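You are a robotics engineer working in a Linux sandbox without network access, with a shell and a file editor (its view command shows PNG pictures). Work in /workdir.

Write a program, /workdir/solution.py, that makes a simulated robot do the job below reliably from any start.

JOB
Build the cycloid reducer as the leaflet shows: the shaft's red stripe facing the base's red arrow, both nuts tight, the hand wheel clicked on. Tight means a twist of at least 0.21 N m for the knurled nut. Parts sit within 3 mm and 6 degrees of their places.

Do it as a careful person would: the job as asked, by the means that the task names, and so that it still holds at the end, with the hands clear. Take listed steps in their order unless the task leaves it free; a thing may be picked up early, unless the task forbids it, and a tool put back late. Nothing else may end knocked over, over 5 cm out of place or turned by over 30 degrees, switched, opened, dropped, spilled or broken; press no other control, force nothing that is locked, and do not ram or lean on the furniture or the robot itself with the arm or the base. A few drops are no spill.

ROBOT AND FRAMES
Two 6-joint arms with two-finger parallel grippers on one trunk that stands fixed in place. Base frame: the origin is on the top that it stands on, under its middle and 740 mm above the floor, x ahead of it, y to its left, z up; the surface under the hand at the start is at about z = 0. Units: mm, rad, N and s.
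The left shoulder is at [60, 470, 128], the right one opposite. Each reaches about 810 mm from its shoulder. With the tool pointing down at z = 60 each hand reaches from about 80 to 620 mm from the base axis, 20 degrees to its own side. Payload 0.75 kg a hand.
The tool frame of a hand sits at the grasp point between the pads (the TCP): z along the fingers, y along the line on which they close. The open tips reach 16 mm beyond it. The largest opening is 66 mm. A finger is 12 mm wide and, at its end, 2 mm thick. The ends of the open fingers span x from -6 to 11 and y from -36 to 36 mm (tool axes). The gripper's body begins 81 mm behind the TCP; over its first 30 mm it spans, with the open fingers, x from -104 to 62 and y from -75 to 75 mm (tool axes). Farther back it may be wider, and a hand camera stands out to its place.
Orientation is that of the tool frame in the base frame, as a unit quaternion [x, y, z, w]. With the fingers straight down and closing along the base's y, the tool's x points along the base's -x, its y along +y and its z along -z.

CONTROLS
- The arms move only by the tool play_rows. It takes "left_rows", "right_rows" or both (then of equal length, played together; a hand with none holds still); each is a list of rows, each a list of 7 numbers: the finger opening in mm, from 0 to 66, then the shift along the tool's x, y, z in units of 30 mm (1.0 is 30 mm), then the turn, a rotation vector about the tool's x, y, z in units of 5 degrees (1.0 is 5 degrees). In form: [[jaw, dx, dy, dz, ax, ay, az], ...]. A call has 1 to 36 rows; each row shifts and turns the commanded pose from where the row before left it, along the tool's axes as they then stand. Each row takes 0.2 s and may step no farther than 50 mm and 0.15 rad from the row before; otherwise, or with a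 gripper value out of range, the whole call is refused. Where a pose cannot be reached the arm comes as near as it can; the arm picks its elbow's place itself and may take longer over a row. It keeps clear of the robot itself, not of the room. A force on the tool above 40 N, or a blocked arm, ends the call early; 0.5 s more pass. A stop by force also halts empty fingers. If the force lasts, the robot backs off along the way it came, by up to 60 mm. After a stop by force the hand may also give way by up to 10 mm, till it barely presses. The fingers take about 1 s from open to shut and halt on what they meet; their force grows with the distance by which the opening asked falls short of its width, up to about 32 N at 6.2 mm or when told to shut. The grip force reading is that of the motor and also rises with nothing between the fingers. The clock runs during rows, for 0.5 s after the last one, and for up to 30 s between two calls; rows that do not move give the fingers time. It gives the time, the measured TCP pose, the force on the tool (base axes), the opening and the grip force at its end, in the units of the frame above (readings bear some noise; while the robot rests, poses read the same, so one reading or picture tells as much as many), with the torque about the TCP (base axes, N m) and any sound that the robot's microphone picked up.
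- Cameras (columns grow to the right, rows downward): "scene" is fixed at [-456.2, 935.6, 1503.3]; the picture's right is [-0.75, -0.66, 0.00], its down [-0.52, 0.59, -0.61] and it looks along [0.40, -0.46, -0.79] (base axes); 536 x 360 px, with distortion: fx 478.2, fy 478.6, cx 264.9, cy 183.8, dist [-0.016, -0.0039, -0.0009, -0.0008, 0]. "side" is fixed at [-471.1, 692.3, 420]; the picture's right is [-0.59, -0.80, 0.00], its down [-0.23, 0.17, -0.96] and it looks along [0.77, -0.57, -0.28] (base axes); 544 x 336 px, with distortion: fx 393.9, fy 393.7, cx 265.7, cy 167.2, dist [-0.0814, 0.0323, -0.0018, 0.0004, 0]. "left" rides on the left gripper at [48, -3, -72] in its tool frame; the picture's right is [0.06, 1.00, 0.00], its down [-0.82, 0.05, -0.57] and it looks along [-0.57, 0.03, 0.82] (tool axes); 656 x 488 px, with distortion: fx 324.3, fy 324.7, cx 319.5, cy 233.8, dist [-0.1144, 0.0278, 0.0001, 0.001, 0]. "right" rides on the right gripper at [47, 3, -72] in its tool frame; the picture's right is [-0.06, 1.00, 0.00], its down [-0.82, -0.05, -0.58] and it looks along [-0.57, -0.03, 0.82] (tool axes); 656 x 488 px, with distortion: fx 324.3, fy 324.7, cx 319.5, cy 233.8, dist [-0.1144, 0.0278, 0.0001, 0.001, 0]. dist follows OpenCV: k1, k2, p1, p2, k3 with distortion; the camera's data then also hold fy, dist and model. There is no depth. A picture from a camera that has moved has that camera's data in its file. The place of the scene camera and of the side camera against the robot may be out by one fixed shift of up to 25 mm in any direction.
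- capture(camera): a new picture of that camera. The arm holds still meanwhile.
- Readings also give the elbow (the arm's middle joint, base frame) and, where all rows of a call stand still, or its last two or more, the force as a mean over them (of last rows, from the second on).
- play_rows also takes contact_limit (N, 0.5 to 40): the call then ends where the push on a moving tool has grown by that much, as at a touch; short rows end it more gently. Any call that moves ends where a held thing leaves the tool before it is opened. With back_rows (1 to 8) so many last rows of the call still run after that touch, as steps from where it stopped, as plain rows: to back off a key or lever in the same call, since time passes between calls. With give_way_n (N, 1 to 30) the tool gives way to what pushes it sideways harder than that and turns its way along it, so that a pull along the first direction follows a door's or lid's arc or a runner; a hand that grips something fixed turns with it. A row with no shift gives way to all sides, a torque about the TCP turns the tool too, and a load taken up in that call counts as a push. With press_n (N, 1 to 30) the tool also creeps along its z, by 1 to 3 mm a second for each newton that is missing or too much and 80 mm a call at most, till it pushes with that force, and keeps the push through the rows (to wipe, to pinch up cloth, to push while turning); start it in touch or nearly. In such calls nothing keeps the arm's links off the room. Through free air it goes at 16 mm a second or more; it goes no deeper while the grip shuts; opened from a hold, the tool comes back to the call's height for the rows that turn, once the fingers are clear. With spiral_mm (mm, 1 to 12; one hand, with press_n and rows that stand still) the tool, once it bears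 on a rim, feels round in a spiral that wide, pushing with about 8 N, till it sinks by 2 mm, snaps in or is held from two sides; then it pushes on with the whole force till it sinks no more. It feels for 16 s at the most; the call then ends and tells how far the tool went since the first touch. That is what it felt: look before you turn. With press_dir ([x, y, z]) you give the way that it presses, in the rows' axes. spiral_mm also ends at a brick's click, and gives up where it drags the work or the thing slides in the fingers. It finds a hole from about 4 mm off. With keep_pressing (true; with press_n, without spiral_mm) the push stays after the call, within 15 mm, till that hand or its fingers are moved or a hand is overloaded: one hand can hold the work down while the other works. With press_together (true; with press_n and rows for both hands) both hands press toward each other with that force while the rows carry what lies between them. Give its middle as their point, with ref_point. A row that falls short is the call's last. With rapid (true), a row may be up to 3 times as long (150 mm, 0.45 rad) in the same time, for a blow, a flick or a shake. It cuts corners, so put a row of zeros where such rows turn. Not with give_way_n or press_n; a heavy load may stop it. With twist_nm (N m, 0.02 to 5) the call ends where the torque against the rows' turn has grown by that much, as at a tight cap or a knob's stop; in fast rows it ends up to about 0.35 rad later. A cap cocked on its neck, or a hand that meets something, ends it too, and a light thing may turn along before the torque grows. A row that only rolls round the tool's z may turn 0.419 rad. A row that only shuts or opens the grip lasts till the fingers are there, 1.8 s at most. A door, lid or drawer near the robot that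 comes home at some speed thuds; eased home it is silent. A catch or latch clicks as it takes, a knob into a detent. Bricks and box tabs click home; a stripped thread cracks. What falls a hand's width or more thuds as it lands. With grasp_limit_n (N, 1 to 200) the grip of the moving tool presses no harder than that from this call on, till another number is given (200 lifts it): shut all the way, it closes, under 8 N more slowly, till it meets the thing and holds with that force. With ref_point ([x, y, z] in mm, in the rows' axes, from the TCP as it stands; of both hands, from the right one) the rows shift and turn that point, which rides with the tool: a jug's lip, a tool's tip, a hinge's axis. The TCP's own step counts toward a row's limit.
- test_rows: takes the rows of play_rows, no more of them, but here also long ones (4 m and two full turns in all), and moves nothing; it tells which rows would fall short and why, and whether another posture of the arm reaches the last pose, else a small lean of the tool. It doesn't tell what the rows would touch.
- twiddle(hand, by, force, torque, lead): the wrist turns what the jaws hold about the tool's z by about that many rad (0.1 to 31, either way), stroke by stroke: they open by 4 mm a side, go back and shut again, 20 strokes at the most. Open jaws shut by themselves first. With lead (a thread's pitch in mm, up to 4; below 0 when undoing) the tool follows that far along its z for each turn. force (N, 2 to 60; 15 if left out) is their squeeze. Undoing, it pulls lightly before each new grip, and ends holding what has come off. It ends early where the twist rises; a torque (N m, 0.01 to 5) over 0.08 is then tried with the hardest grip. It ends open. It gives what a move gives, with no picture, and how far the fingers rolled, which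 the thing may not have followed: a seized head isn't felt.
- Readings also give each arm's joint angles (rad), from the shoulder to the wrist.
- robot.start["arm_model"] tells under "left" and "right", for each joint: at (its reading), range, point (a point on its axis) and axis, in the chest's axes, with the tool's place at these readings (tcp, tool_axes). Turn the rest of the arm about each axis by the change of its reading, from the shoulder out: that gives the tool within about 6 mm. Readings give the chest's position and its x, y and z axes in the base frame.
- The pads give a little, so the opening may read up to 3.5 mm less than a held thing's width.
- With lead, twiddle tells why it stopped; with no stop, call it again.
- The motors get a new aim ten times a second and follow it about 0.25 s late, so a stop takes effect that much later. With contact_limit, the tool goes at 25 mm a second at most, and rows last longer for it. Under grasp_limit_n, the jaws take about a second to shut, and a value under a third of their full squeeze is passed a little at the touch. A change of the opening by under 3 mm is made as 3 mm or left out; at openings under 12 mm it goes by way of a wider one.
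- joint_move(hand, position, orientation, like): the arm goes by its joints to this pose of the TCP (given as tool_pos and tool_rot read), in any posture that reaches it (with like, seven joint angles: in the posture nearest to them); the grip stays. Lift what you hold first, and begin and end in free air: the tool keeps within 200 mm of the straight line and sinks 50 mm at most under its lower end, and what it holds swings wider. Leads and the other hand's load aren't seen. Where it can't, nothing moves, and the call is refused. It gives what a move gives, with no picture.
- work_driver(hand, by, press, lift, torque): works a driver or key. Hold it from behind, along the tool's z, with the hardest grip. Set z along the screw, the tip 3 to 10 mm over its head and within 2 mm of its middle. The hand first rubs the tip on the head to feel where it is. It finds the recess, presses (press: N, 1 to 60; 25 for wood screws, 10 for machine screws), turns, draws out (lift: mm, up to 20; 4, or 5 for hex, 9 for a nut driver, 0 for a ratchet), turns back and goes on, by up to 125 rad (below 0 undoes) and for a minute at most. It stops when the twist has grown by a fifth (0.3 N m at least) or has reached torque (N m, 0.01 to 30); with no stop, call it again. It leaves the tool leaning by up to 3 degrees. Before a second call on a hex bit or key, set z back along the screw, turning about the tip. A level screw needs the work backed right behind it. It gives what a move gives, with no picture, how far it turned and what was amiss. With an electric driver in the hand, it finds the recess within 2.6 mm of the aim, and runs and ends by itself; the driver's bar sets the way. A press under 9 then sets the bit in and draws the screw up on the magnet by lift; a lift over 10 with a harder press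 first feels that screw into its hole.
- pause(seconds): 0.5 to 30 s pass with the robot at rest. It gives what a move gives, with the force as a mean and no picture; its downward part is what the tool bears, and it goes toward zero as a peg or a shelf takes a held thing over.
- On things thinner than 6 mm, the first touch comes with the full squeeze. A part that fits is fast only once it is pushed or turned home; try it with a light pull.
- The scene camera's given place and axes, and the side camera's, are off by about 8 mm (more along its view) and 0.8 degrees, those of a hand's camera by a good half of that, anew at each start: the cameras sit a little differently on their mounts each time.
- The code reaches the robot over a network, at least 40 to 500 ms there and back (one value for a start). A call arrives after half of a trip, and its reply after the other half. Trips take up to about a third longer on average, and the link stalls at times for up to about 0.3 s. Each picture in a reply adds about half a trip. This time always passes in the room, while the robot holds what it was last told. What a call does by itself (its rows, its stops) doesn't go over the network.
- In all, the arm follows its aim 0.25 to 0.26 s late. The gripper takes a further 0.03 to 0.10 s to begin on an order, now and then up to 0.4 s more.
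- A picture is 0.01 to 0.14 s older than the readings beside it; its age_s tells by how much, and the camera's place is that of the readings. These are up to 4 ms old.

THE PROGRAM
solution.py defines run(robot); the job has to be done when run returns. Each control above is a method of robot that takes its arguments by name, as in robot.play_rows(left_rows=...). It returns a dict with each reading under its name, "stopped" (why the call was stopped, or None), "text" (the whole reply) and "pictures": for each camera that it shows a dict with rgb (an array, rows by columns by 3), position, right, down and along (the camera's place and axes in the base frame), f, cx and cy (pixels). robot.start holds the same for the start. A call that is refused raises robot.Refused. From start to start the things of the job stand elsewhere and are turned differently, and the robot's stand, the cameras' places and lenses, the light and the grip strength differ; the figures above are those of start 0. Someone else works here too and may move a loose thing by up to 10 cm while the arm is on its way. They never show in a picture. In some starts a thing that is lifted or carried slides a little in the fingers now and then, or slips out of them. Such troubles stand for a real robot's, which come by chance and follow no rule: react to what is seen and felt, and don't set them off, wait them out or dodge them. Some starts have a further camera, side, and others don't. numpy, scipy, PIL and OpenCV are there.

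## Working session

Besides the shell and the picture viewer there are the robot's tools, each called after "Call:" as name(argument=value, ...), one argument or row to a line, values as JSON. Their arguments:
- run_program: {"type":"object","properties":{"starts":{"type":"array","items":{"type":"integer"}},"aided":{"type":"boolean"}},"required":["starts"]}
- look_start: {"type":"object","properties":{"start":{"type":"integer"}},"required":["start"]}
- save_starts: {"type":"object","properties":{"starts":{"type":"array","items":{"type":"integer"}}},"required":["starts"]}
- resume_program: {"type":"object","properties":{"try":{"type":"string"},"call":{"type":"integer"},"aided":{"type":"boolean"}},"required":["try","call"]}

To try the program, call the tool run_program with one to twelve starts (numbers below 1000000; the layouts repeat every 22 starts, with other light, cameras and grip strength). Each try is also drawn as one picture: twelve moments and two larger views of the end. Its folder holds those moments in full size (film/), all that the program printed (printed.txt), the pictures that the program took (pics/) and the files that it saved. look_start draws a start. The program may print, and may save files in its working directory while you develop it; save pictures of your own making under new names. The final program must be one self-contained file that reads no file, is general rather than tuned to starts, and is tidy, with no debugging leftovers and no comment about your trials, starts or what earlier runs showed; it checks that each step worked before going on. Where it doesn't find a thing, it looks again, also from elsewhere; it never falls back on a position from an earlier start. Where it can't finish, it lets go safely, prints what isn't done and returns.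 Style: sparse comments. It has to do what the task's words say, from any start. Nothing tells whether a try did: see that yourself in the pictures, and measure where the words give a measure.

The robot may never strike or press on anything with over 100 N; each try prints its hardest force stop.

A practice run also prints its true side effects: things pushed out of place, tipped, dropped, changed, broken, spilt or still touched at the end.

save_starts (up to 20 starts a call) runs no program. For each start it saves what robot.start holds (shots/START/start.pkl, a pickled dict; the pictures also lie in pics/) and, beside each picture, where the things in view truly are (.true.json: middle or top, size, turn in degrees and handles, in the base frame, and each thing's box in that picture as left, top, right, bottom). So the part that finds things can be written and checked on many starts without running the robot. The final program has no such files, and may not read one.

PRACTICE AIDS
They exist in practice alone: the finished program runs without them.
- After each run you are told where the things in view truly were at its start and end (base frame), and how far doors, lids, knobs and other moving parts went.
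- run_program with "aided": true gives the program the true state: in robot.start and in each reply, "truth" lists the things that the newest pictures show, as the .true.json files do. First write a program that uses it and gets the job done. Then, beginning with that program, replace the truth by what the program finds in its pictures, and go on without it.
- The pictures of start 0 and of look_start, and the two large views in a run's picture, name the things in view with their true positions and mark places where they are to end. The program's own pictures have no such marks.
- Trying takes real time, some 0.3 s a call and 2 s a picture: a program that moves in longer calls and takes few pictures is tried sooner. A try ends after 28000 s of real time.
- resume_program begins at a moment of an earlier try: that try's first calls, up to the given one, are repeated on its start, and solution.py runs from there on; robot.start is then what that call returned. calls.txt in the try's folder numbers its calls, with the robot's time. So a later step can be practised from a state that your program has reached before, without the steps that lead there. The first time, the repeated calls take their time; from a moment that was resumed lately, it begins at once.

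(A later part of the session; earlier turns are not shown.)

```bash
cd /workdir; ls; wc -l src/*.py; cat src/00_geom.py src/10_vision.py
```

```text
dev
pics
runs
shots
solution.py
src
start0
tmp
  101 src/00_geom.py
  252 src/10_vision.py
  137 src/20_parts.py
  260 src/30_arm.py
  100 src/40_find.py
  175 src/41_spot.py
  193 src/50_plan.py
  197 src/60_cell.py
  256 src/70_hold.py
  271 src/80_job.py
 1942 total
"""Builds the cycloid reducer with two arms, guided by the hand cameras. Units: mm, N; angles as named."""
import itertools
import math

import cv2
import numpy as np
from scipy import ndimage
from scipy.optimize import least_squares, linear_sum_assignment
from scipy.spatial.transform import Rotation

norm = np.linalg.norm


class Trouble(Exception):
    """A step did not work."""


# ---------------------------------------------------------------- geometry

def ry(a):
    c, s = math.cos(a), math.sin(a)
    return np.array([[c, 0, s], [0, 1, 0], [-s, 0, c]])


def rz(a):
    c, s = math.cos(a), math.sin(a)
    return np.array([[c, -s, 0], [s, c, 0], [0, 0, 1]])


def rotation(vector):
    return cv2.Rodrigues(np.asarray(vector, float))[0]


def rotvec(R):
    return Rotation.from_matrix(R).as_rotvec()


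def frame(p=(0, 0, 0), R=np.eye(3)):
    T = np.eye(4)
    T[:3, :3], T[:3, 3] = R, p
    return T


def inv(T):
    return frame(-T[:3, :3].T @ T[:3, 3], T[:3, :3].T)


def apply(T, X):
    return np.asarray(X, float) @ T[:3, :3].T + T[:3, 3]


def twist(x):
    """The pose for a shift in mm and a rotation vector in degrees."""
    return frame(x[:3], rotation(np.radians(x[3:6])))


def untwist(T):
    return np.r_[T[:3, 3], np.degrees(rotvec(T[:3, :3]))]


def shifted(T, x=0.0, y=0.0, z=0.0):
    return frame((x, y, z)) @ T


def heading(T):
    return math.atan2(T[1, 0], T[0, 0])


def levelled(T, z=0.0):
    return frame((T[0, 3], T[1, 3], z), rz(heading(T)))


def azimuth(v):
    return math.atan2(v[1], v[0])


def tipped(v, angle):
    """The rotation that swings a downward axis toward the level direction v."""
    return rotation(np.array([v[1], -v[0], 0]) * angle / max(math.hypot(v[0], v[1]), 1e-9))


def wrap(a, period=2 * math.pi):
    return (a + period / 2) % period - period / 2


def polar(r, a):
    return np.array([r * math.cos(a), r * math.sin(a)])


def downward(yaw, tilt=0.0):
    """Tool axes with the fingers down, tipped by `tilt` toward `yaw`; the camera is on the far side from `yaw`."""
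    return rz(yaw) @ ry(math.pi - tilt)


def between(A, B, step=30.0, turn=0.11):
    """Poses along the straight way from A (left out) to B."""
    spin = rotvec(A[:3, :3].T @ B[:3, :3])
    way = B[:3, 3] - A[:3, 3]
    n = int(max(norm(way) / step, norm(spin) / turn)) + 1
    return [frame(A[:3, 3] + way * i / n, A[:3, :3] @ rotation(spin * i / n)) for i in range(1, n + 1)]


# ---------------------------------------------------------------- edge models
# An edge row holds a point, its tangent, a point on the inner side, and +1/-1 if that side is the brighter/darker one.
# A solid row is an upright cylinder: x, y, radius, bottom, top.

NO_EDGES = np.zeros((0, 10))


def ring(r, z, at=(0, 0), n=24, bright=0):
    a = (np.arange(n) + 0.5) * 2 * np.pi / n
    fixed = np.tile([at[0], at[1], z, bright], (n, 1))
    return np.c_[at[0] + r * np.cos(a), at[1] + r * np.sin(a), np.full(n, z), -np.sin(a), np.cos(a), 0 * a, fixed]


def line(a, b, inside, n=10, bright=0):
    a, b = np.array(a, float), np.array(b, float)
    t = (np.arange(n) + 0.5) / n
    return np.c_[a + t[:, None] * (b - a), np.tile(np.r_[(b - a) / norm(b - a), inside, bright], (n, 1))]


def outline(corners, z, n):
    P = np.c_[corners, np.full(len(corners), z)]
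    return np.vstack([line(a, b, P.mean(0), n) for a, b in zip(P, np.roll(P, -1, axis=0))])


def flanks(solid, eye):
    x, y, r, z0, z1 = solid
    far = math.hypot(eye[0] - x, eye[1] - y)
    if far < 1.5 * r:
        return NO_EDGES
    toward, half = math.atan2(eye[1] - y, eye[0] - x), math.acos(r / far)
    sides = [polar(r, toward + s * half) + (x, y) for s in (-1, 1)]
    n = int(np.clip((z1 - z0) / 3, 1, 10))
    return np.vstack([line((*p, z0), (*p, z1), (x, y, (z0 + z1) / 2), n) for p in sides])


def unhidden(X, eye, solids):
    """Which points have a free line of sight to the eye."""
    D = eye - X
    rise = np.where(abs(D[:, 2:]) < 1e-6, 1e-6, D[:, 2:])
    ta, tb = (solids[:, 3] + 0.05 - X[:, 2:]) / rise, (solids[:, 4] - 0.05 - X[:, 2:]) / rise
    t0, t1 = np.clip(np.minimum(ta, tb), 0, 1), np.clip(np.maximum(ta, tb), 0, 1)
    rel = solids[None, :, :2] - X[:, None, :2]
    t = np.clip((rel * D[:, None, :2]).sum(2) / np.maximum((D[:, :2] ** 2).sum(1), 1e-9)[:, None], t0, t1)
    miss = norm(rel - t[:, :, None] * D[:, None, :2], axis=2)
    return ~((t1 > t0) & (miss < solids[:, 2] - 0.3)).any(1)


def carried(E, T):
    return np.c_[apply(T, E[:, :3]), E[:, 3:6] @ T[:3, :3].T, apply(T, E[:, 6:9]), E[:, 9]]


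class Shape:
    """A body of upright cylinders. `turned` ones show rims and flanks, `plain` ones only hide what is behind."""

    def __init__(self, turned=(), marks=(), plain=()):
        self.turned = np.array(turned, float).reshape(-1, 5)
        self.plain = np.array(plain, float).reshape(-1, 5)
        self.solids = np.vstack([self.turned, self.plain])
        self.marks = np.vstack([NO_EDGES, *marks])
        rims = [ring(r, z, (x, y), int(16 + 1.2 * r)) for x, y, r, z0, z1 in self.turned for z in (z0, z1)]
        self.fixed = np.vstack([self.marks, *rims])

    def edges(self, eye):
        E = np.vstack([self.fixed, *(flanks(solid, eye) for solid in self.turned)])
        return E[unhidden(E[:, :3], eye, self.solids)]

    def plus(self, other, T):
        """This shape with another one standing upright at T."""
        def moved(solids):
            foot = apply(T, solids[:, [0, 1, 3]])
            return np.c_[foot[:, :2], solids[:, 2], foot[:, 2], solids[:, 4] + T[2, 3]]
        return type(self)(np.vstack([self.turned, moved(other.turned)]), [self.marks, carried(other.marks, T)],
                          np.vstack([self.plain, moved(other.plain)]))


class Posed:
    """A shape at the pose T in another frame."""

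    def __init__(self, shape, T):
        self.shape, self.T = shape, T

    def edges(self, eye):
        return carried(self.shape.edges(apply(inv(self.T), eye)), self.T)


class Fingers:
    """The outline of both fingers in the tool frame."""
    CORNERS = np.array([(12.81, 10.97, -5), (7.77, 0.19, 19.92), (8.33, -0.06, 15.96), (-1.2, -0.1, 15.99),
                        (-19.02, 4.87, -32.97)])

    def __init__(self, gap):
        self.sides = [(self.CORNERS + (0, gap / 2, 0)) * (1, s, 1) for s in (-1, 1)]

    def edges(self, eye):
        lines = []
        for back, front, a, b, inner in self.sides:
            inside = (a + back + inner) / 3
            lines += [line(0.95 * front + 0.05 * back, back, inside, 30, -1),
                      line(0.85 * a + 0.15 * b, 0.9 * b + 0.1 * a, inside, 10, -1),
                      line(0.97 * b + 0.03 * inner, inner, inside, 30, -1)]
        return np.vstack(lines)


# ---------------------------------------------------------------- pictures

class Lens:
    def __init__(self, picture):
        self.f = np.array([picture["f"], picture.get("fy", picture["f"])])
        self.c = np.array([picture["cx"], picture["cy"]])
        self.dist = np.array(picture.get("dist", np.zeros(5)), float)
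        h, w = picture["rgb"].shape[:2]
        K = np.array([[self.f[0], 0, self.c[0]], [0, self.f[1], self.c[1]], [0, 0, 1]])
        pixels = np.dstack(np.meshgrid(np.arange(w), np.arange(h))).reshape(-1, 1, 2).astype(np.float32)
        flat = cv2.undistortPointsIter(pixels, K, self.dist, None, None, (cv2.TERM_CRITERIA_COUNT, 12, 0))
        self.rays = np.dstack([flat.reshape(h, w, 2), np.ones((h, w), np.float32)])

    def project(self, X):
        z = np.maximum(X[:, 2], 1)
        x, y = X[:, 0] / z, X[:, 1] / z
        k1, k2, p1, p2, k3 = self.dist
        r2 = np.minimum(x * x + y * y, 2.5)
        g = 1 + r2 * (k1 + r2 * (k2 + r2 * k3))
        return np.c_[x * g + 2 * p1 * x * y + p2 * (r2 + 2 * x * x),
                     y * g + p1 * (r2 + 2 * y * y) + 2 * p2 * x * y] * self.f + self.c


def camera_pose(picture):
    u, _, v = np.linalg.svd(np.array([picture["right"], picture["down"], picture["along"]]).T)
    return frame(picture["position"], u @ v)


class Fit:
    """A shape's pose as found in a picture; `score` is the share of its edges that are there."""

    def __init__(self, pose, x, score=0.0, count=0, information=None):
        self.pose, self.x, self.score, self.count, self.information = pose, x, score, count, information


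class View:
    """A hand camera's picture. `tool` and `camera` are the best guesses of where they truly were."""

    def __init__(self, arm, picture):
        self.arm, self.lens, self.rgb, self.gap, self.q = arm, arm.lens, picture["rgb"], arm.gap, arm.q
        self.soft = cv2.GaussianBlur(np.sqrt(self.rgb.astype(np.float32) + 4), (0, 0), 0.7)
        self.hidden = np.zeros(self.rgb.shape[:2], np.uint8)
        self.tints, self.plate = None, np.zeros(self.hidden.shape, bool)

    @property
    def tool(self):
        return self.arm.true_pose(self.q)

    @property
    def camera(self):
        return self.tool @ self.arm.mount

    def pixels(self, X):
        return self.lens.project(apply(inv(self.camera), X))

    def hide_fingers(self):
        for corners in Fingers(self.gap).sides:
            back, front, a, b, inner = apply(inv(self.arm.mount), corners)
            covered = True
            for p, q in ((back, front), (a, b), (b, inner)):
                normal = np.cross(p, q)
                normal *= np.sign(normal @ (back + a + inner)) / norm(normal)
                covered = covered & (self.lens.rays @ normal.astype(np.float32) > -0.011)
            self.hidden[covered] = 1
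        return self

    def silhouette(self, solids, T):
        mask = np.zeros_like(self.hidden)
        for x, y, r, z0, z1 in solids:
            X = apply(inv(self.camera) @ T, np.vstack([ring(r, z, (x, y))[:, :3] for z in (z0, z1)]))
            if X[:, 2].min() > 5:
                hull = cv2.convexHull(np.round(np.clip(self.lens.project(X), -2000, 2000) * 8).astype(np.int32))
                cv2.fillConvexPoly(mask, hull, 1, shift=3)
        return mask

    def hide(self, solids, T):
        self.hidden |= cv2.dilate(self.silhouette(solids, T), np.ones((7, 7), np.uint8))

    def shows(self, uv, margin=3):
        h, w = self.hidden.shape
        i = np.clip(np.round(uv), 0, (w - 1, h - 1)).astype(int)
        inside = (uv > margin).all(1) & (uv < (w - 1 - margin, h - 1 - margin)).all(1)
        return inside & (self.hidden[i[:, 1], i[:, 0]] == 0)

    def match(self, E, T, reach):
        """For each model edge in sight: the picture's edge near it, the normal and a weight."""
        X = apply(T, E[:, :3])
        uv = self.lens.project(X)
        ok = self.shows(uv) & (X[:, 2] > 20)
        E, uv = E[ok], uv[ok]
        if len(E) < 8:
            return None
        along = self.lens.project(apply(T, E[:, :3] + 0.2 * E[:, 3:6])) - uv
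        along /= np.maximum(norm(along, axis=1), 1e-9)[:, None]
        out = np.c_[along[:, 1], -along[:, 0]]
        out *= np.where(((uv - self.lens.project(apply(T, E[:, 6:9]))) * out).sum(1) < 0, -1, 1)[:, None]
        steps = np.arange(-reach - 1.5, reach + 1.51, 0.5)
        profile = 0
        for k in (-1, 0, 1):
            P = (uv[:, None] + steps[None, :, None] * out[:, None] + k * along[:, None]).astype(np.float32)
            profile = profile + cv2.remap(self.soft, P, None, cv2.INTER_LINEAR, borderMode=cv2.BORDER_REPLICATE) / 3
        slope, steps = profile[:, 2:] - profile[:, :-2], steps[1:-1]
        light = slope.mean(2)
        colour = norm(slope - light[..., None], axis=2)
        m = np.where(E[:, 9:] == 0, np.sqrt(light ** 2 + 2 * colour ** 2), np.maximum(-light * E[:, 9:], 0))
        peak = (m[:, 1:-1] >= m[:, :-2]) & (m[:, 1:-1] > m[:, 2:])
        merit = np.where(peak, m[:, 1:-1], 0) * np.exp(-0.5 * (steps[1:-1] / (0.7 * reach)) ** 2)
        i, j = np.arange(len(E)), merit.argmax(1) + 1
        a, b, c = m[i, j - 1], m[i, j], m[i, j + 1]
        weight = np.where(merit.max(1) > 0, np.clip((b - 0.08) / 0.3, 0, 1), 0)
        offset = np.where(weight > 0, steps[j] + 0.25 * (a - c) / np.minimum(a - 2 * b + c, -1e-6), 0)
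        return E[:, :3], uv + offset[:, None] * out, out, weight

    def fit(self, shape, guess, spread, reaches=(6, 4, 3, 2, 2), start=None):
        """Lays a shape's edges on the picture's. `spread` is how far the guess may be off along and about its axes."""
        spread = np.array(spread, float)
        free = np.flatnonzero(spread)
        prior = 1 / spread[free] ** 2
        x = np.zeros(6) if start is None else np.array(start, float)
        seen_from = inv(self.camera) @ guess
        for reach in reaches:
            T = seen_from @ twist(x)
            found = self.match(shape.edges(inv(T)[:3, 3]), T, reach)
            if found is None:
                return Fit(guess, x)
            X, uv, out, weight = found
            tries = [x, *(x + 0.01 * np.eye(6)[free])]
            r, *others = [((self.lens.project(apply(seen_from @ twist(y), X)) - uv) * out).sum(1) for y in tries]
            J = (np.array(others) - r).T / 0.01
            step = np.zeros(len(free))
            for i in range(6):
                W = weight / (1 + ((r + J @ step) / max(0.6, 0.5 * reach * 0.8 ** i)) ** 2) ** 2
                step = -np.linalg.solve((J.T * W) @ J + np.diag(prior), (J.T * W) @ r + prior * x[free])
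            x[free] += step
        good = (weight > 0.3) & (abs(r + J @ step) < 0.8)
        return Fit(guess @ twist(x), x, good.mean(), len(good), (J.T * W) @ J)

    def search(self, shape, guess, spread, starts, enough, reaches=(10, 7, 4, 3, 2, 2)):
        """The best fit from several starting points."""
        best = Fit(guess, np.zeros(6))
        for start in starts:
            fit = self.fit(shape, guess, spread, reaches, start)
            if fit.score * min(1, fit.count / 40) > best.score * min(1, best.count / 40):
                best = fit
            if best.score > enough:
                break
        return best
```

```bash
cd /workdir; cat src/20_parts.py src/30_arm.py
```

```text
# ---------------------------------------------------------------- the kit
# The base's frame: the origin lies on the table under the bearing seat, x runs along the studs, the arrow is at -y.

PINS = [polar(50, k * math.pi / 4) for k in range(8)]
STUDS = [np.array([-80.0, 0]), np.array([80.0, 0])]
PLATE = [(99.7, 66), (-99.7, 66), (-99.7, -77.8), (99.7, -77.8)]
THROW = 3.0
CAM = (0, -THROW)


class BaseShape(Shape):
    def edges(self, eye):
        sides = []
        for a, b in zip(PLATE, PLATE[1:] + PLATE[:1]):
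            faces_eye = (b[0] - a[0]) * (eye[1] - a[1]) < (b[1] - a[1]) * (eye[0] - a[0])
            z = 5.3 if faces_eye else 13.6
            sides.append(line((*a, z), (*b, z), (0, 0, z), 30))
        E = np.vstack(sides)
        return np.vstack([super().edges(eye), E[unhidden(E[:, :3], eye, self.solids)]])


def bare_base():
    marks = [ring(21, 18.8, n=48, bright=1), ring(15.25, 18.8, n=40, bright=-1)]
    marks += [line((0, -57, 13.6), (x, -70, 13.6), (0, -66, 13.6), 8) for x in (-7.1, 7.1)]
    marks += [ring(3.35, 88, at, 14) for at in STUDS]
    plain = [(*at, 4, 13.6, 88) for at in STUDS]
    for at in PINS:
        marks += [ring(4, 48.2, at, 14, 1), ring(6.15, 32, at, 16, 1)]
        plain += [(*at, 4, 32, 48.2), (*at, 6.15, 13.6, 32)]
    return BaseShape(marks=marks, plain=plain)


def lobes(z, n=112):
    """The disc's cycloid outline, with a valley toward +x."""
    t = (np.arange(n) + 0.5) * 2 * np.pi / n
    path = 50 * np.exp(1j * t) - THROW * np.exp(8j * t)
    along = 50j * np.exp(1j * t) - 8j * THROW * np.exp(8j * t)
    along /= abs(along)
    path += 7.6j * along
    return np.c_[path.real, path.imag, np.full(n, z), along.real, along.imag, 0 * t, np.tile((0, 0, z, 0), (n, 1))]


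class Kind:
    """A sort of part, upright with its foot at z = 0.

    `share` of its picture has its colour, around the height `middle`; it waits at the height `level`. The fingers
    close on `width` with their tips at the height `grip`. `symmetry` counts its equal turns, 0 for a round one.
    After a fall it is looked for with its axis leaning by `leans` (degrees), each a quarter roll on from the last.
    """

    def __init__(self, name, shape, colour, share, middle, height, radius, width=0, grip=0, count=1, symmetry=0, level=0,
                 leans=()):
        self.name, self.shape, self.colour, self.share, self.middle = name, shape, colour, share, middle
        self.height, self.radius, self.width, self.grip = height, radius, width, grip
        self.count, self.symmetry, self.level, self.leans = count, symmetry, level, leans
        self.whole = shape if name == "bar" else Shape(shape.solids, [shape.marks])
        self.hull = np.vstack([ring(r, z, (x, y), 12)[:, :3] for x, y, r, *ends in shape.solids for z in ends])

    def laid(self, R):
        """The pose on the table with these axes and the middle over the origin."""
        T = frame(R=R) @ frame((0, 0, -self.middle))
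        return shifted(T, z=-apply(T, self.hull)[:, 2].min())


EITHER_END, ANY_WAY = (30, 60, 90), (30, 60, 90, 120, 150, 179)
BEARING = Kind("bearing", Shape([(0, 0, 15, 1, 17)], [ring(6.15, 17), ring(8.8, 18), ring(12.6, 18, n=32)]),
               "blue", 0.15, middle=18, height=18, radius=15, width=30, grip=9, leans=EITHER_END)
POINTER = outline([(0, -4.55), (2.95, 3.1), (-2.95, 3.1)], 88, 10)
SHAFT_END = Shape(marks=[POINTER, ring(6, 86.8, n=20)], plain=[(0, 0, 6, 70, 86.8)])
SHAFT_CAM = Shape(marks=[ring(19, 19, n=48), ring(10, 42.4, n=28, bright=1)], plain=[(0, 0, 10, 19, 42.4), (0, 0, 6, 43, 88)])
SHAFT_MARKS = np.array([(0, -18, 19.1), (1.5, -15.5, 19.1), (-1.5, -15.5, 19.1), (0, -16.5, 19.1), (0, 1, 88), (0, -1.5, 88),
                        (0, -6.1, 55), (0, -6.1, 65), (0, -6.1, 75)])
SHAFT = Kind("shaft", Shape([(0, 0, 6, 43.4, 86.8)],
                            [ring(19, 19, CAM, 48), ring(10, 42.4, CAM, 28, 1),
                             outline([(0, -21.2), (4.6, -13.9), (-4.6, -13.9)], 19, 6), POINTER],
                            [(0, 0, 6, 0, 17), (*CAM, 19, 17, 19), (*CAM, 10, 19, 42.4)]),
             "steel", 0.4, middle=21, height=88, radius=19, width=12, grip=62, symmetry=1, leans=(100.6, 103.2, 100.6, 98.2))
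ROLLER = Kind("roller", Shape([(0, 0, 7, 1, 17)], [ring(4.25, 17, n=16)]),
              "yellow", 0.5, middle=11, height=18, radius=7, width=14, grip=5, count=8, leans=EITHER_END)
BUSH = Kind("bush", Shape([(0, 0, 14, 0.5, 23.5)], [ring(10.4, 22.7, n=28)]),
            "white", 0.2, middle=23, height=24, radius=14, width=28, grip=11, leans=EITHER_END)
DISC = Kind("disc", Shape([(0, 0, 19.6, 9.6, 23)], [lobes(9.5), ring(13.6, 24, n=32)], [(0, 0, 40.5, 0.5, 9.5)]),
            "red", 0.7, middle=7, height=24, radius=46, width=39, grip=13, symmetry=7)
TUBE = Kind("tube", Shape([(0, 0, 9, 0.7, 47.3)], [ring(4.35, 47.3, n=16)]),
            "blue", 0.7, middle=27, height=48, radius=9, width=18, grip=33, count=2, leans=EITHER_END)
BAR = Kind("bar", Shape(marks=[outline([(94, 18), (-94, 18), (-94, -18), (94, -18)], 10, 24), ring(9.5, 10, n=32),
                               *(ring(4.5, 10, at, 20) for at in STUDS)],
                        plain=[(x, 0, 18, 0, 10) for x in range(-76, 77, 19)]),
           "grey", 0.7, middle=5, height=10, radius=96, width=36, grip=2.5, symmetry=2, level=12)
GUIDE = Kind("guide", Shape([(0, 0, 9.1, 0.7, 10), (0, 0, 14, 10.3, 21.3)], [ring(6.3, 21.3, n=20)]),
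             "yellow", 0.6, middle=16, height=22, radius=14, width=28, grip=13.5, leans=ANY_WAY)
NUT = Kind("nut", Shape([(0, 0, 13.8, 5, 15.7)], [ring(3.95, 16.2, n=16)], [(0, 0, 7.5, 0, 5)]),
           "dark", 0.5, middle=12, height=17, radius=14, width=28, grip=6, count=2, leans=ANY_WAY)
WHEEL = Kind("wheel", Shape([(0, 0, 10.8, 0.5, 16.5), (0, 0, 19.05, 16.5, 25.1)], [ring(16.1, 28.3, n=36)]),
             "green", 0.6, middle=22, height=29, radius=19, width=38, grip=15, leans=ANY_WAY)
STAND = Kind("stand", Shape(marks=[outline([(30.2, 18.3), (-30.2, 18.3), (-30.2, -18.3), (30.2, -18.3)], 21, 14), ring(6, 21)],
                            plain=[(x, y, 11, 0, 21) for x in (-20, 0, 20) for y in (-8, 8)]),
             "white", 0.6, middle=19, height=22, radius=36, symmetry=2)
REST = Kind("bar's rest", Shape(plain=[(x, 0, 25, 0, 20 if abs(x) == 48 else 12) for x in range(-48, 49, 16)]),
            "white", 0, middle=12, height=20, radius=75, count=0)
KINDS = (BEARING, SHAFT, ROLLER, BUSH, DISC, TUBE, BAR, GUIDE, NUT, WHEEL, STAND)


def columns(solids, T):
    """Posed solids as obstacles: columns on the table with x, y, radius and top."""
    foot, head, slant = apply(T, solids[:, [0, 1, 3]]), apply(T, solids[:, [0, 1, 4]]), norm(T[:2, 2])
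    top = np.maximum(foot, head)[:, 2] + slant * solids[:, 2] + 1
    return np.vstack([np.c_[(head + t * (foot - head))[:, :2], solids[:, 2], top] for t in np.linspace(0, 1, 1 + int(4 * slant))])


class Part:
    """A loose thing on the table."""

    def __init__(self, kind, pose, merit=1.0):
        self.kind, self.pose, self.merit = kind, pose, merit
        self.checked, self.tried = False, []

    @property
    def at(self):
        return apply(self.pose, (0, 0, self.kind.middle))[:2]

    @property
    def lean(self):
        return math.degrees(math.acos(np.clip(self.pose[2, 2], -1, 1)))

    @property
    def astray(self):
        return self.lean > 6 or self.pose[2, 3] > self.kind.level + 5

    def failures(self, arm, axes):
        """The cost of the grasps much like this one that have failed."""
        return sum(30 for other, R in self.tried if other is arm and norm(R - axes) < 0.42)

    def columns(self):
        return columns(self.kind.shape.solids, self.pose)


# ---------------------------------------------------------------- arms

OPEN = 66.0
STICKY = np.array([0, 0, 0.007, 0.004, 0, 0.003])
JOINT_RANGE = np.array([(-2.9, 2.9), (-1.5, 1.38), (0.3, 2.84), (-2.9, 2.9), (0.3, 2.14), (-2.98, 2.98)])


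class Arm:
    """One arm. Poses given to it are true ones: it allows for its reading errors and for the joints' friction."""

    def __init__(self, robot, name):
        self.robot, self.name, self.side = robot, name, 1 if name == "left" else -1
        model = robot.start["arm_model"][name]
        points = np.array(model["point"])
        self.shoulder = points[1] + robot.start["chest position"]
        self.links = norm(np.diff([points[1], points[3], points[5], model["tcp"]], axis=0), axis=1)
        self.errors = np.zeros(10)
        self.drag = np.zeros((2, 6))
        self.snaps = 0
        self.read(robot.start)
        self.aim, self.lost, self.jaw = self.q.copy(), True, min(OPEN, self.gap)
        picture = robot.start["pictures"][name]
        self.lens = Lens(picture)
        self.listed_mount = self.mount = inv(self.fk(self.q)) @ camera_pose(picture)
        self.mount_fits = []
        self.check_mount(View(self, picture))

    def fk(self, q):
        upper = rz(q[0]) @ ry(q[1])
        fore = upper @ ry(q[2])
        hand = fore @ rz(q[3]) @ ry(q[4]) @ rz(q[5])
        return frame(self.shoulder + self.links @ [upper[:, 2], fore[:, 2], hand[:, 2]], hand)

    def ik(self, T):
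        upper, fore, hand = self.links
        w = T[:3, 3] - hand * T[:3, 2] - self.shoulder
        elbow = math.acos(np.clip((w @ w - upper ** 2 - fore ** 2) / (2 * upper * fore), -1, 1))
        waist = math.atan2(w[1], w[0])
        shoulder = (math.atan2(math.hypot(w[0], w[1]), w[2])
                    - math.atan2(fore * math.sin(elbow), upper + fore * math.cos(elbow)))
        R = (rz(waist) @ ry(shoulder + elbow)).T @ T[:3, :3]
        return np.array([waist, shoulder, elbow, math.atan2(R[1, 2], R[0, 2]), math.acos(np.clip(R[2, 2], -1, 1)),
                         math.atan2(R[2, 1], -R[2, 0])])

    @staticmethod
    def load(q):
        """Roughly the weight that bears on each joint."""
        pitch = q[1] + q[2]
        hand = ry(pitch) @ rz(q[3]) @ ry(q[4])
        elbow = math.sin(pitch) + 0.25 * hand[0, 2]
        return np.array([0, elbow + 1.4 * math.sin(q[1]), elbow, -math.sin(pitch) * hand[1, 2], -hand[2, 0], 0])

    def bend(self, q, errors=None):
        errors = self.errors if errors is None else errors
        return errors[:6] + np.r_[0, errors[6:], 0] * self.load(q)

    def true_pose(self, q, errors=None):
        return self.fk(q + self.bend(q, errors))

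    def joints(self, T):
        q = self.ik(T)
        return q - self.bend(q - self.bend(q))

    def slack(self, T):
        """Radians by which the joints keep inside their ranges at this pose."""
        q = self.joints(T)
        return min((q - JOINT_RANGE[:, 0]).min(), (JOINT_RANGE[:, 1] - q).min())

    def read(self, reply):
        self.reply = reply
        self.snaps += any(sound in str(reply.get("heard")) for sound in ("snap", "click"))
        turn = Rotation.from_quat(reply[self.name + "_tool_rot"]).as_matrix()
        self.q = self.ik(frame(reply[self.name + "_tool_pos"], turn))
        self.gap = reply[self.name + "_finger_gap"]
        return reply

    @property
    def pose(self):
        return self.true_pose(self.q)

    @property
    def torque(self):
        """N m against a clockwise turn, seen from above."""
        return self.reply[self.name + "_wrist_torque"][2]

    def look(self):
        return View(self, self.robot.capture(camera=self.name)["pictures"][self.name])

    def eased(self, T):
        """The pose, tipped outward about the TCP as far as the arm needs to reach it."""
        tip = tipped(T[:3, 3] - self.shoulder, 0.02)
        for _ in range(45):
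            q = self.joints(T)
            if q[2] > JOINT_RANGE[2, 0] and q[4] < JOINT_RANGE[4, 1]:
                break
            T = frame(T[:3, 3], tip @ T[:3, :3])
        return T

    def arc(self, A, B):
        """Poses from A to B on a swing about the waist, the wrist rolling the way that its range allows."""
        def spun(T, waist, roll):
            return frame(self.shoulder, rz(waist)) @ frame(-self.shoulder) @ T @ frame(R=rz(roll))
        a, b = self.ik(A)[[0, 5]], self.ik(B)[[0, 5]]
        A0, B0 = spun(A, *-a), spun(B, *-b)
        spin = rotvec(A0[:3, :3].T @ B0[:3, :3])
        radius = max(norm(T[:2, 3] - self.shoulder[:2]) for T in (A, B))
        length = math.hypot(norm(B0[:3, 3] - A0[:3, 3]), radius * (b[0] - a[0]))
        n = int(max(length / 38, (norm(spin) + abs(b[0] - a[0] - b[1] + a[1])) / 0.125, abs(b[1] - a[1]) / 0.2)) + 1
        poses = []
        for t in np.r_[(np.arange(n) + 0.4) / n, 1 - 0.15 / n, 1]:
            T = frame(A0[:3, 3] + t * (B0[:3, 3] - A0[:3, 3]), A0[:3, :3] @ rotation(t * spin))
            poses.append(self.eased(spun(T, *(a + t * (b - a)))))
        return poses

    def lag(self, q):
        """How far each joint trails its aim when it rises (first row) and when it falls."""
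        weight = self.load(q)[1]
        middle = np.array([0, 13.4 * weight, 5.5, 0, 0, 0])
        half = np.array([3, 7 + 7 * abs(weight), 8, 2.5, 4, 3])
        return np.array([middle - half, middle + half]) / 1000 + self.drag

    def send(self, rows, **options):
        """Plays rows; False if they were cut short, which leaves the commanded pose unknown."""
        for i in range(0, len(rows), 36):
            part = [[float(v) for v in row] for row in rows[i:i + 36]]
            reply = self.read(self.robot.play_rows(**{self.name + "_rows": part}, **options))
            if reply["stopped"] or "out of reach" in reply["text"] or "press_n" in options:
                self.aim, self.lost = self.q - self.lag(self.q).mean(0), True
                return False
        return True

    def play(self, aims, jaws=None, **options):
        rows, T = [], self.fk(self.aim)
        for aim, jaw in zip(aims, jaws or [self.jaw] * len(aims)):
            for step in between(T, self.fk(aim), 49, 0.145):
                d = untwist(inv(T) @ step)
                rows.append([jaw, *d[:3] / 30, *d[3:] / 5])
                T = step
            self.aim, self.jaw = aim, jaw
        return self.send(rows, **options)

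    def roll(self, to, step, jaw, **options):
        """Sets the fingers, then turns the last joint alone."""
        if self.lost:
            self.resync()
        way = to - self.aim[5]
        n = int(abs(way) / step) + 1
        rows = [[jaw, 0, 0, 0, 0, 0, 0]] * (jaw != self.jaw) + [[jaw, 0, 0, 0, 0, 0, math.degrees(way / n) / 5]] * n
        self.aim, self.jaw = np.r_[self.aim[:5], to], jaw
        return self.send(rows, **options)

    def press(self, force, rows=3, **options):
        """Pushes straight down by feel."""
        self.send([[self.jaw, 0, 0, 0, 0, 0, 0]] * rows, press_n=force, press_dir=(-self.pose[2, :3]).tolist(), **options)

    def shove(self, rows):
        """Drives straight down against what it touches, till the robot's force limit ends the move."""
        self.send([[self.jaw, *(-0.2 * self.pose[2, :3]), 0, 0, 0]] * rows)
        self.lost = True

    def resync(self):
        """Makes the commanded pose known again."""
        self.aim = self.q - self.lag(self.q).mean(0)
        T = self.fk(self.aim)
        try:
            self.read(self.robot.joint_move(hand=self.name, position=T[:3, 3].tolist(),
                                            orientation=Rotation.from_matrix(T[:3, :3]).as_quat().tolist()))
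        except self.robot.Refused:
            self.aim = self.q.copy()
        self.lost = False

    def lead(self, goals):
        """Aims that pull the joints through these angles against their friction."""
        aims, at, trail = [], self.q, self.q - self.aim
        for q in goals:
            lag = self.lag(q)
            trail = np.where(q > at + 0.0008, lag[0], np.where(q < at - 0.0008, lag[1], np.clip(trail, *lag)))
            at = np.where(abs(q - at) > 0.0008, q, at)
            aims.append(at - trail)
        return aims

    def paced(self, goals):
        """More steps where the elbow is nearly straight: its speed there would read as a large force."""
        path = [self.q]
        for q in goals:
            n = int(abs(q[2] - path[-1][2]) / (0.26 * math.sin(max(q[2] + path[-1][2], 0.4) / 4))) + 1
            path += list(np.linspace(path[-1], q, n + 1)[1:])
        return path[1:]

    def track(self, goals, jaw=None, jaw_after=0):
        """Moves through these joint angles and comes to rest; False if the move was cut short."""
        if self.lost:
            self.resync()
        aims, jaw_after = self.lead(self.paced(goals)), len(self.paced(goals[:jaw_after]))
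        aims += [aims[-1], aims[-1], goals[-1] - self.lag(goals[-1]).mean(0)]
        return self.play(aims, [self.jaw if jaw is None or i < jaw_after else jaw for i in range(len(aims))])

    def follow(self, poses, jaw=None, jaw_after=0):
        return self.track([self.joints(T) for T in poses], jaw, jaw_after)

    def swung(self, q, point, z):
        """These joint angles with the shoulder turned so that a point of the tool is at the height z."""
        q = q.copy()
        for _ in range(2):
            at = apply(self.true_pose(q), point)
            q[1] += (at[2] - z) / norm(at[:2] - self.shoulder[:2])
        return q

    def dip(self, point, z):
        """Brings a point of the tool to a height by the shoulder alone; friction keeps the other joints exact."""
        start = apply(self.pose, point)[2]
        return self.track([self.swung(self.q, point, h) for h in np.linspace(start, z, 2 + int(abs(start - z) / 3))[1:]])

    def settle(self, goal, point=(0, 0, 16), within=1.2, above=0.0, height=2.0, yaw=1.0, tries=3):
        """Corrects by the readings till a dip by `above` would put a point of the tool where `goal` has it."""
        target, wanted, fine = apply(goal, point), self.joints(goal), np.eye(6)[[0, 1, 4]]
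        for _ in range(tries):
            landed = self.true_pose(self.swung(self.q, point, target[2]))
            high = apply(self.pose, point)[2] - target[2] - above
            turn = np.degrees(rotvec(landed[:3, :3] @ goal[:3, :3].T))
            note("    settle", apply(landed, point)[:2] - target[:2], high, turn)
            if norm(apply(landed, point) - target) < within and abs(high) < height and norm(turn) < 1 and abs(turn[2]) < yaw:
                break
            q = np.where(abs(wanted - self.q) < STICKY, self.q, wanted)
            at = np.array([apply(self.true_pose(q + d), point) for d in (0, *fine / 1000)])
            q = self.swung(q + np.linalg.solve((at[1:] - at[0]).T, target - at[0]) @ fine / 1000, point, target[2] + above)
            if abs(q[1] - self.q[1]) * norm(target[:2] - self.shoulder[:2]) < height:
                q[1] = self.q[1]
            error = q - self.q
            if not self.track([q]):
                return False
            self.drag[(error < 0).astype(int), np.arange(6)] += (abs(error) > 0.0008) * np.clip(0.5 * (self.q - q), -0.003, 0.003)
            self.drag = np.clip(self.drag, -0.012, 0.012)
        return True

    def glide(self, goal, step=8.0, jaw=None):
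        return self.follow([self.eased(T) for T in between(self.pose, goal, step)], jaw)

    def grip(self, jaw, **options):
        return self.play([self.aim], [jaw], **options)

    def release(self, jaw, rise):
        """Stops pushing, opens and rises."""
        if self.lost:
            self.resync()
        slack = self.q - self.lag(self.q).mean(0)
        self.play([slack] * 3, [self.jaw, self.jaw, jaw])
        return self.glide(shifted(self.pose, z=rise), 10)

    def check_mount(self, view):
        """Refines where the camera sits by the fingers' outline."""
        shifts = sorted(itertools.product((-4, 0, 4), (-4, 0, 4), (-8, 0, 8)), key=norm)
        spread = (5, 3, 5, 0.3, 0.3, 0.3)
        starts = [(*s, 0, 0, 0) for s in (shifts[:1] if self.mount_fits else shifts)]
        fit = view.search(Fingers(view.gap), view.tool, spread, starts, 0.9, (14, 10, 6, 4, 3, 2))
        if fit.score > 0.8:
            self.mount_fits.append(untwist(inv(self.listed_mount) @ inv(fit.pose) @ view.camera))
            self.mount = self.listed_mount @ twist(np.median(self.mount_fits, axis=0))
```

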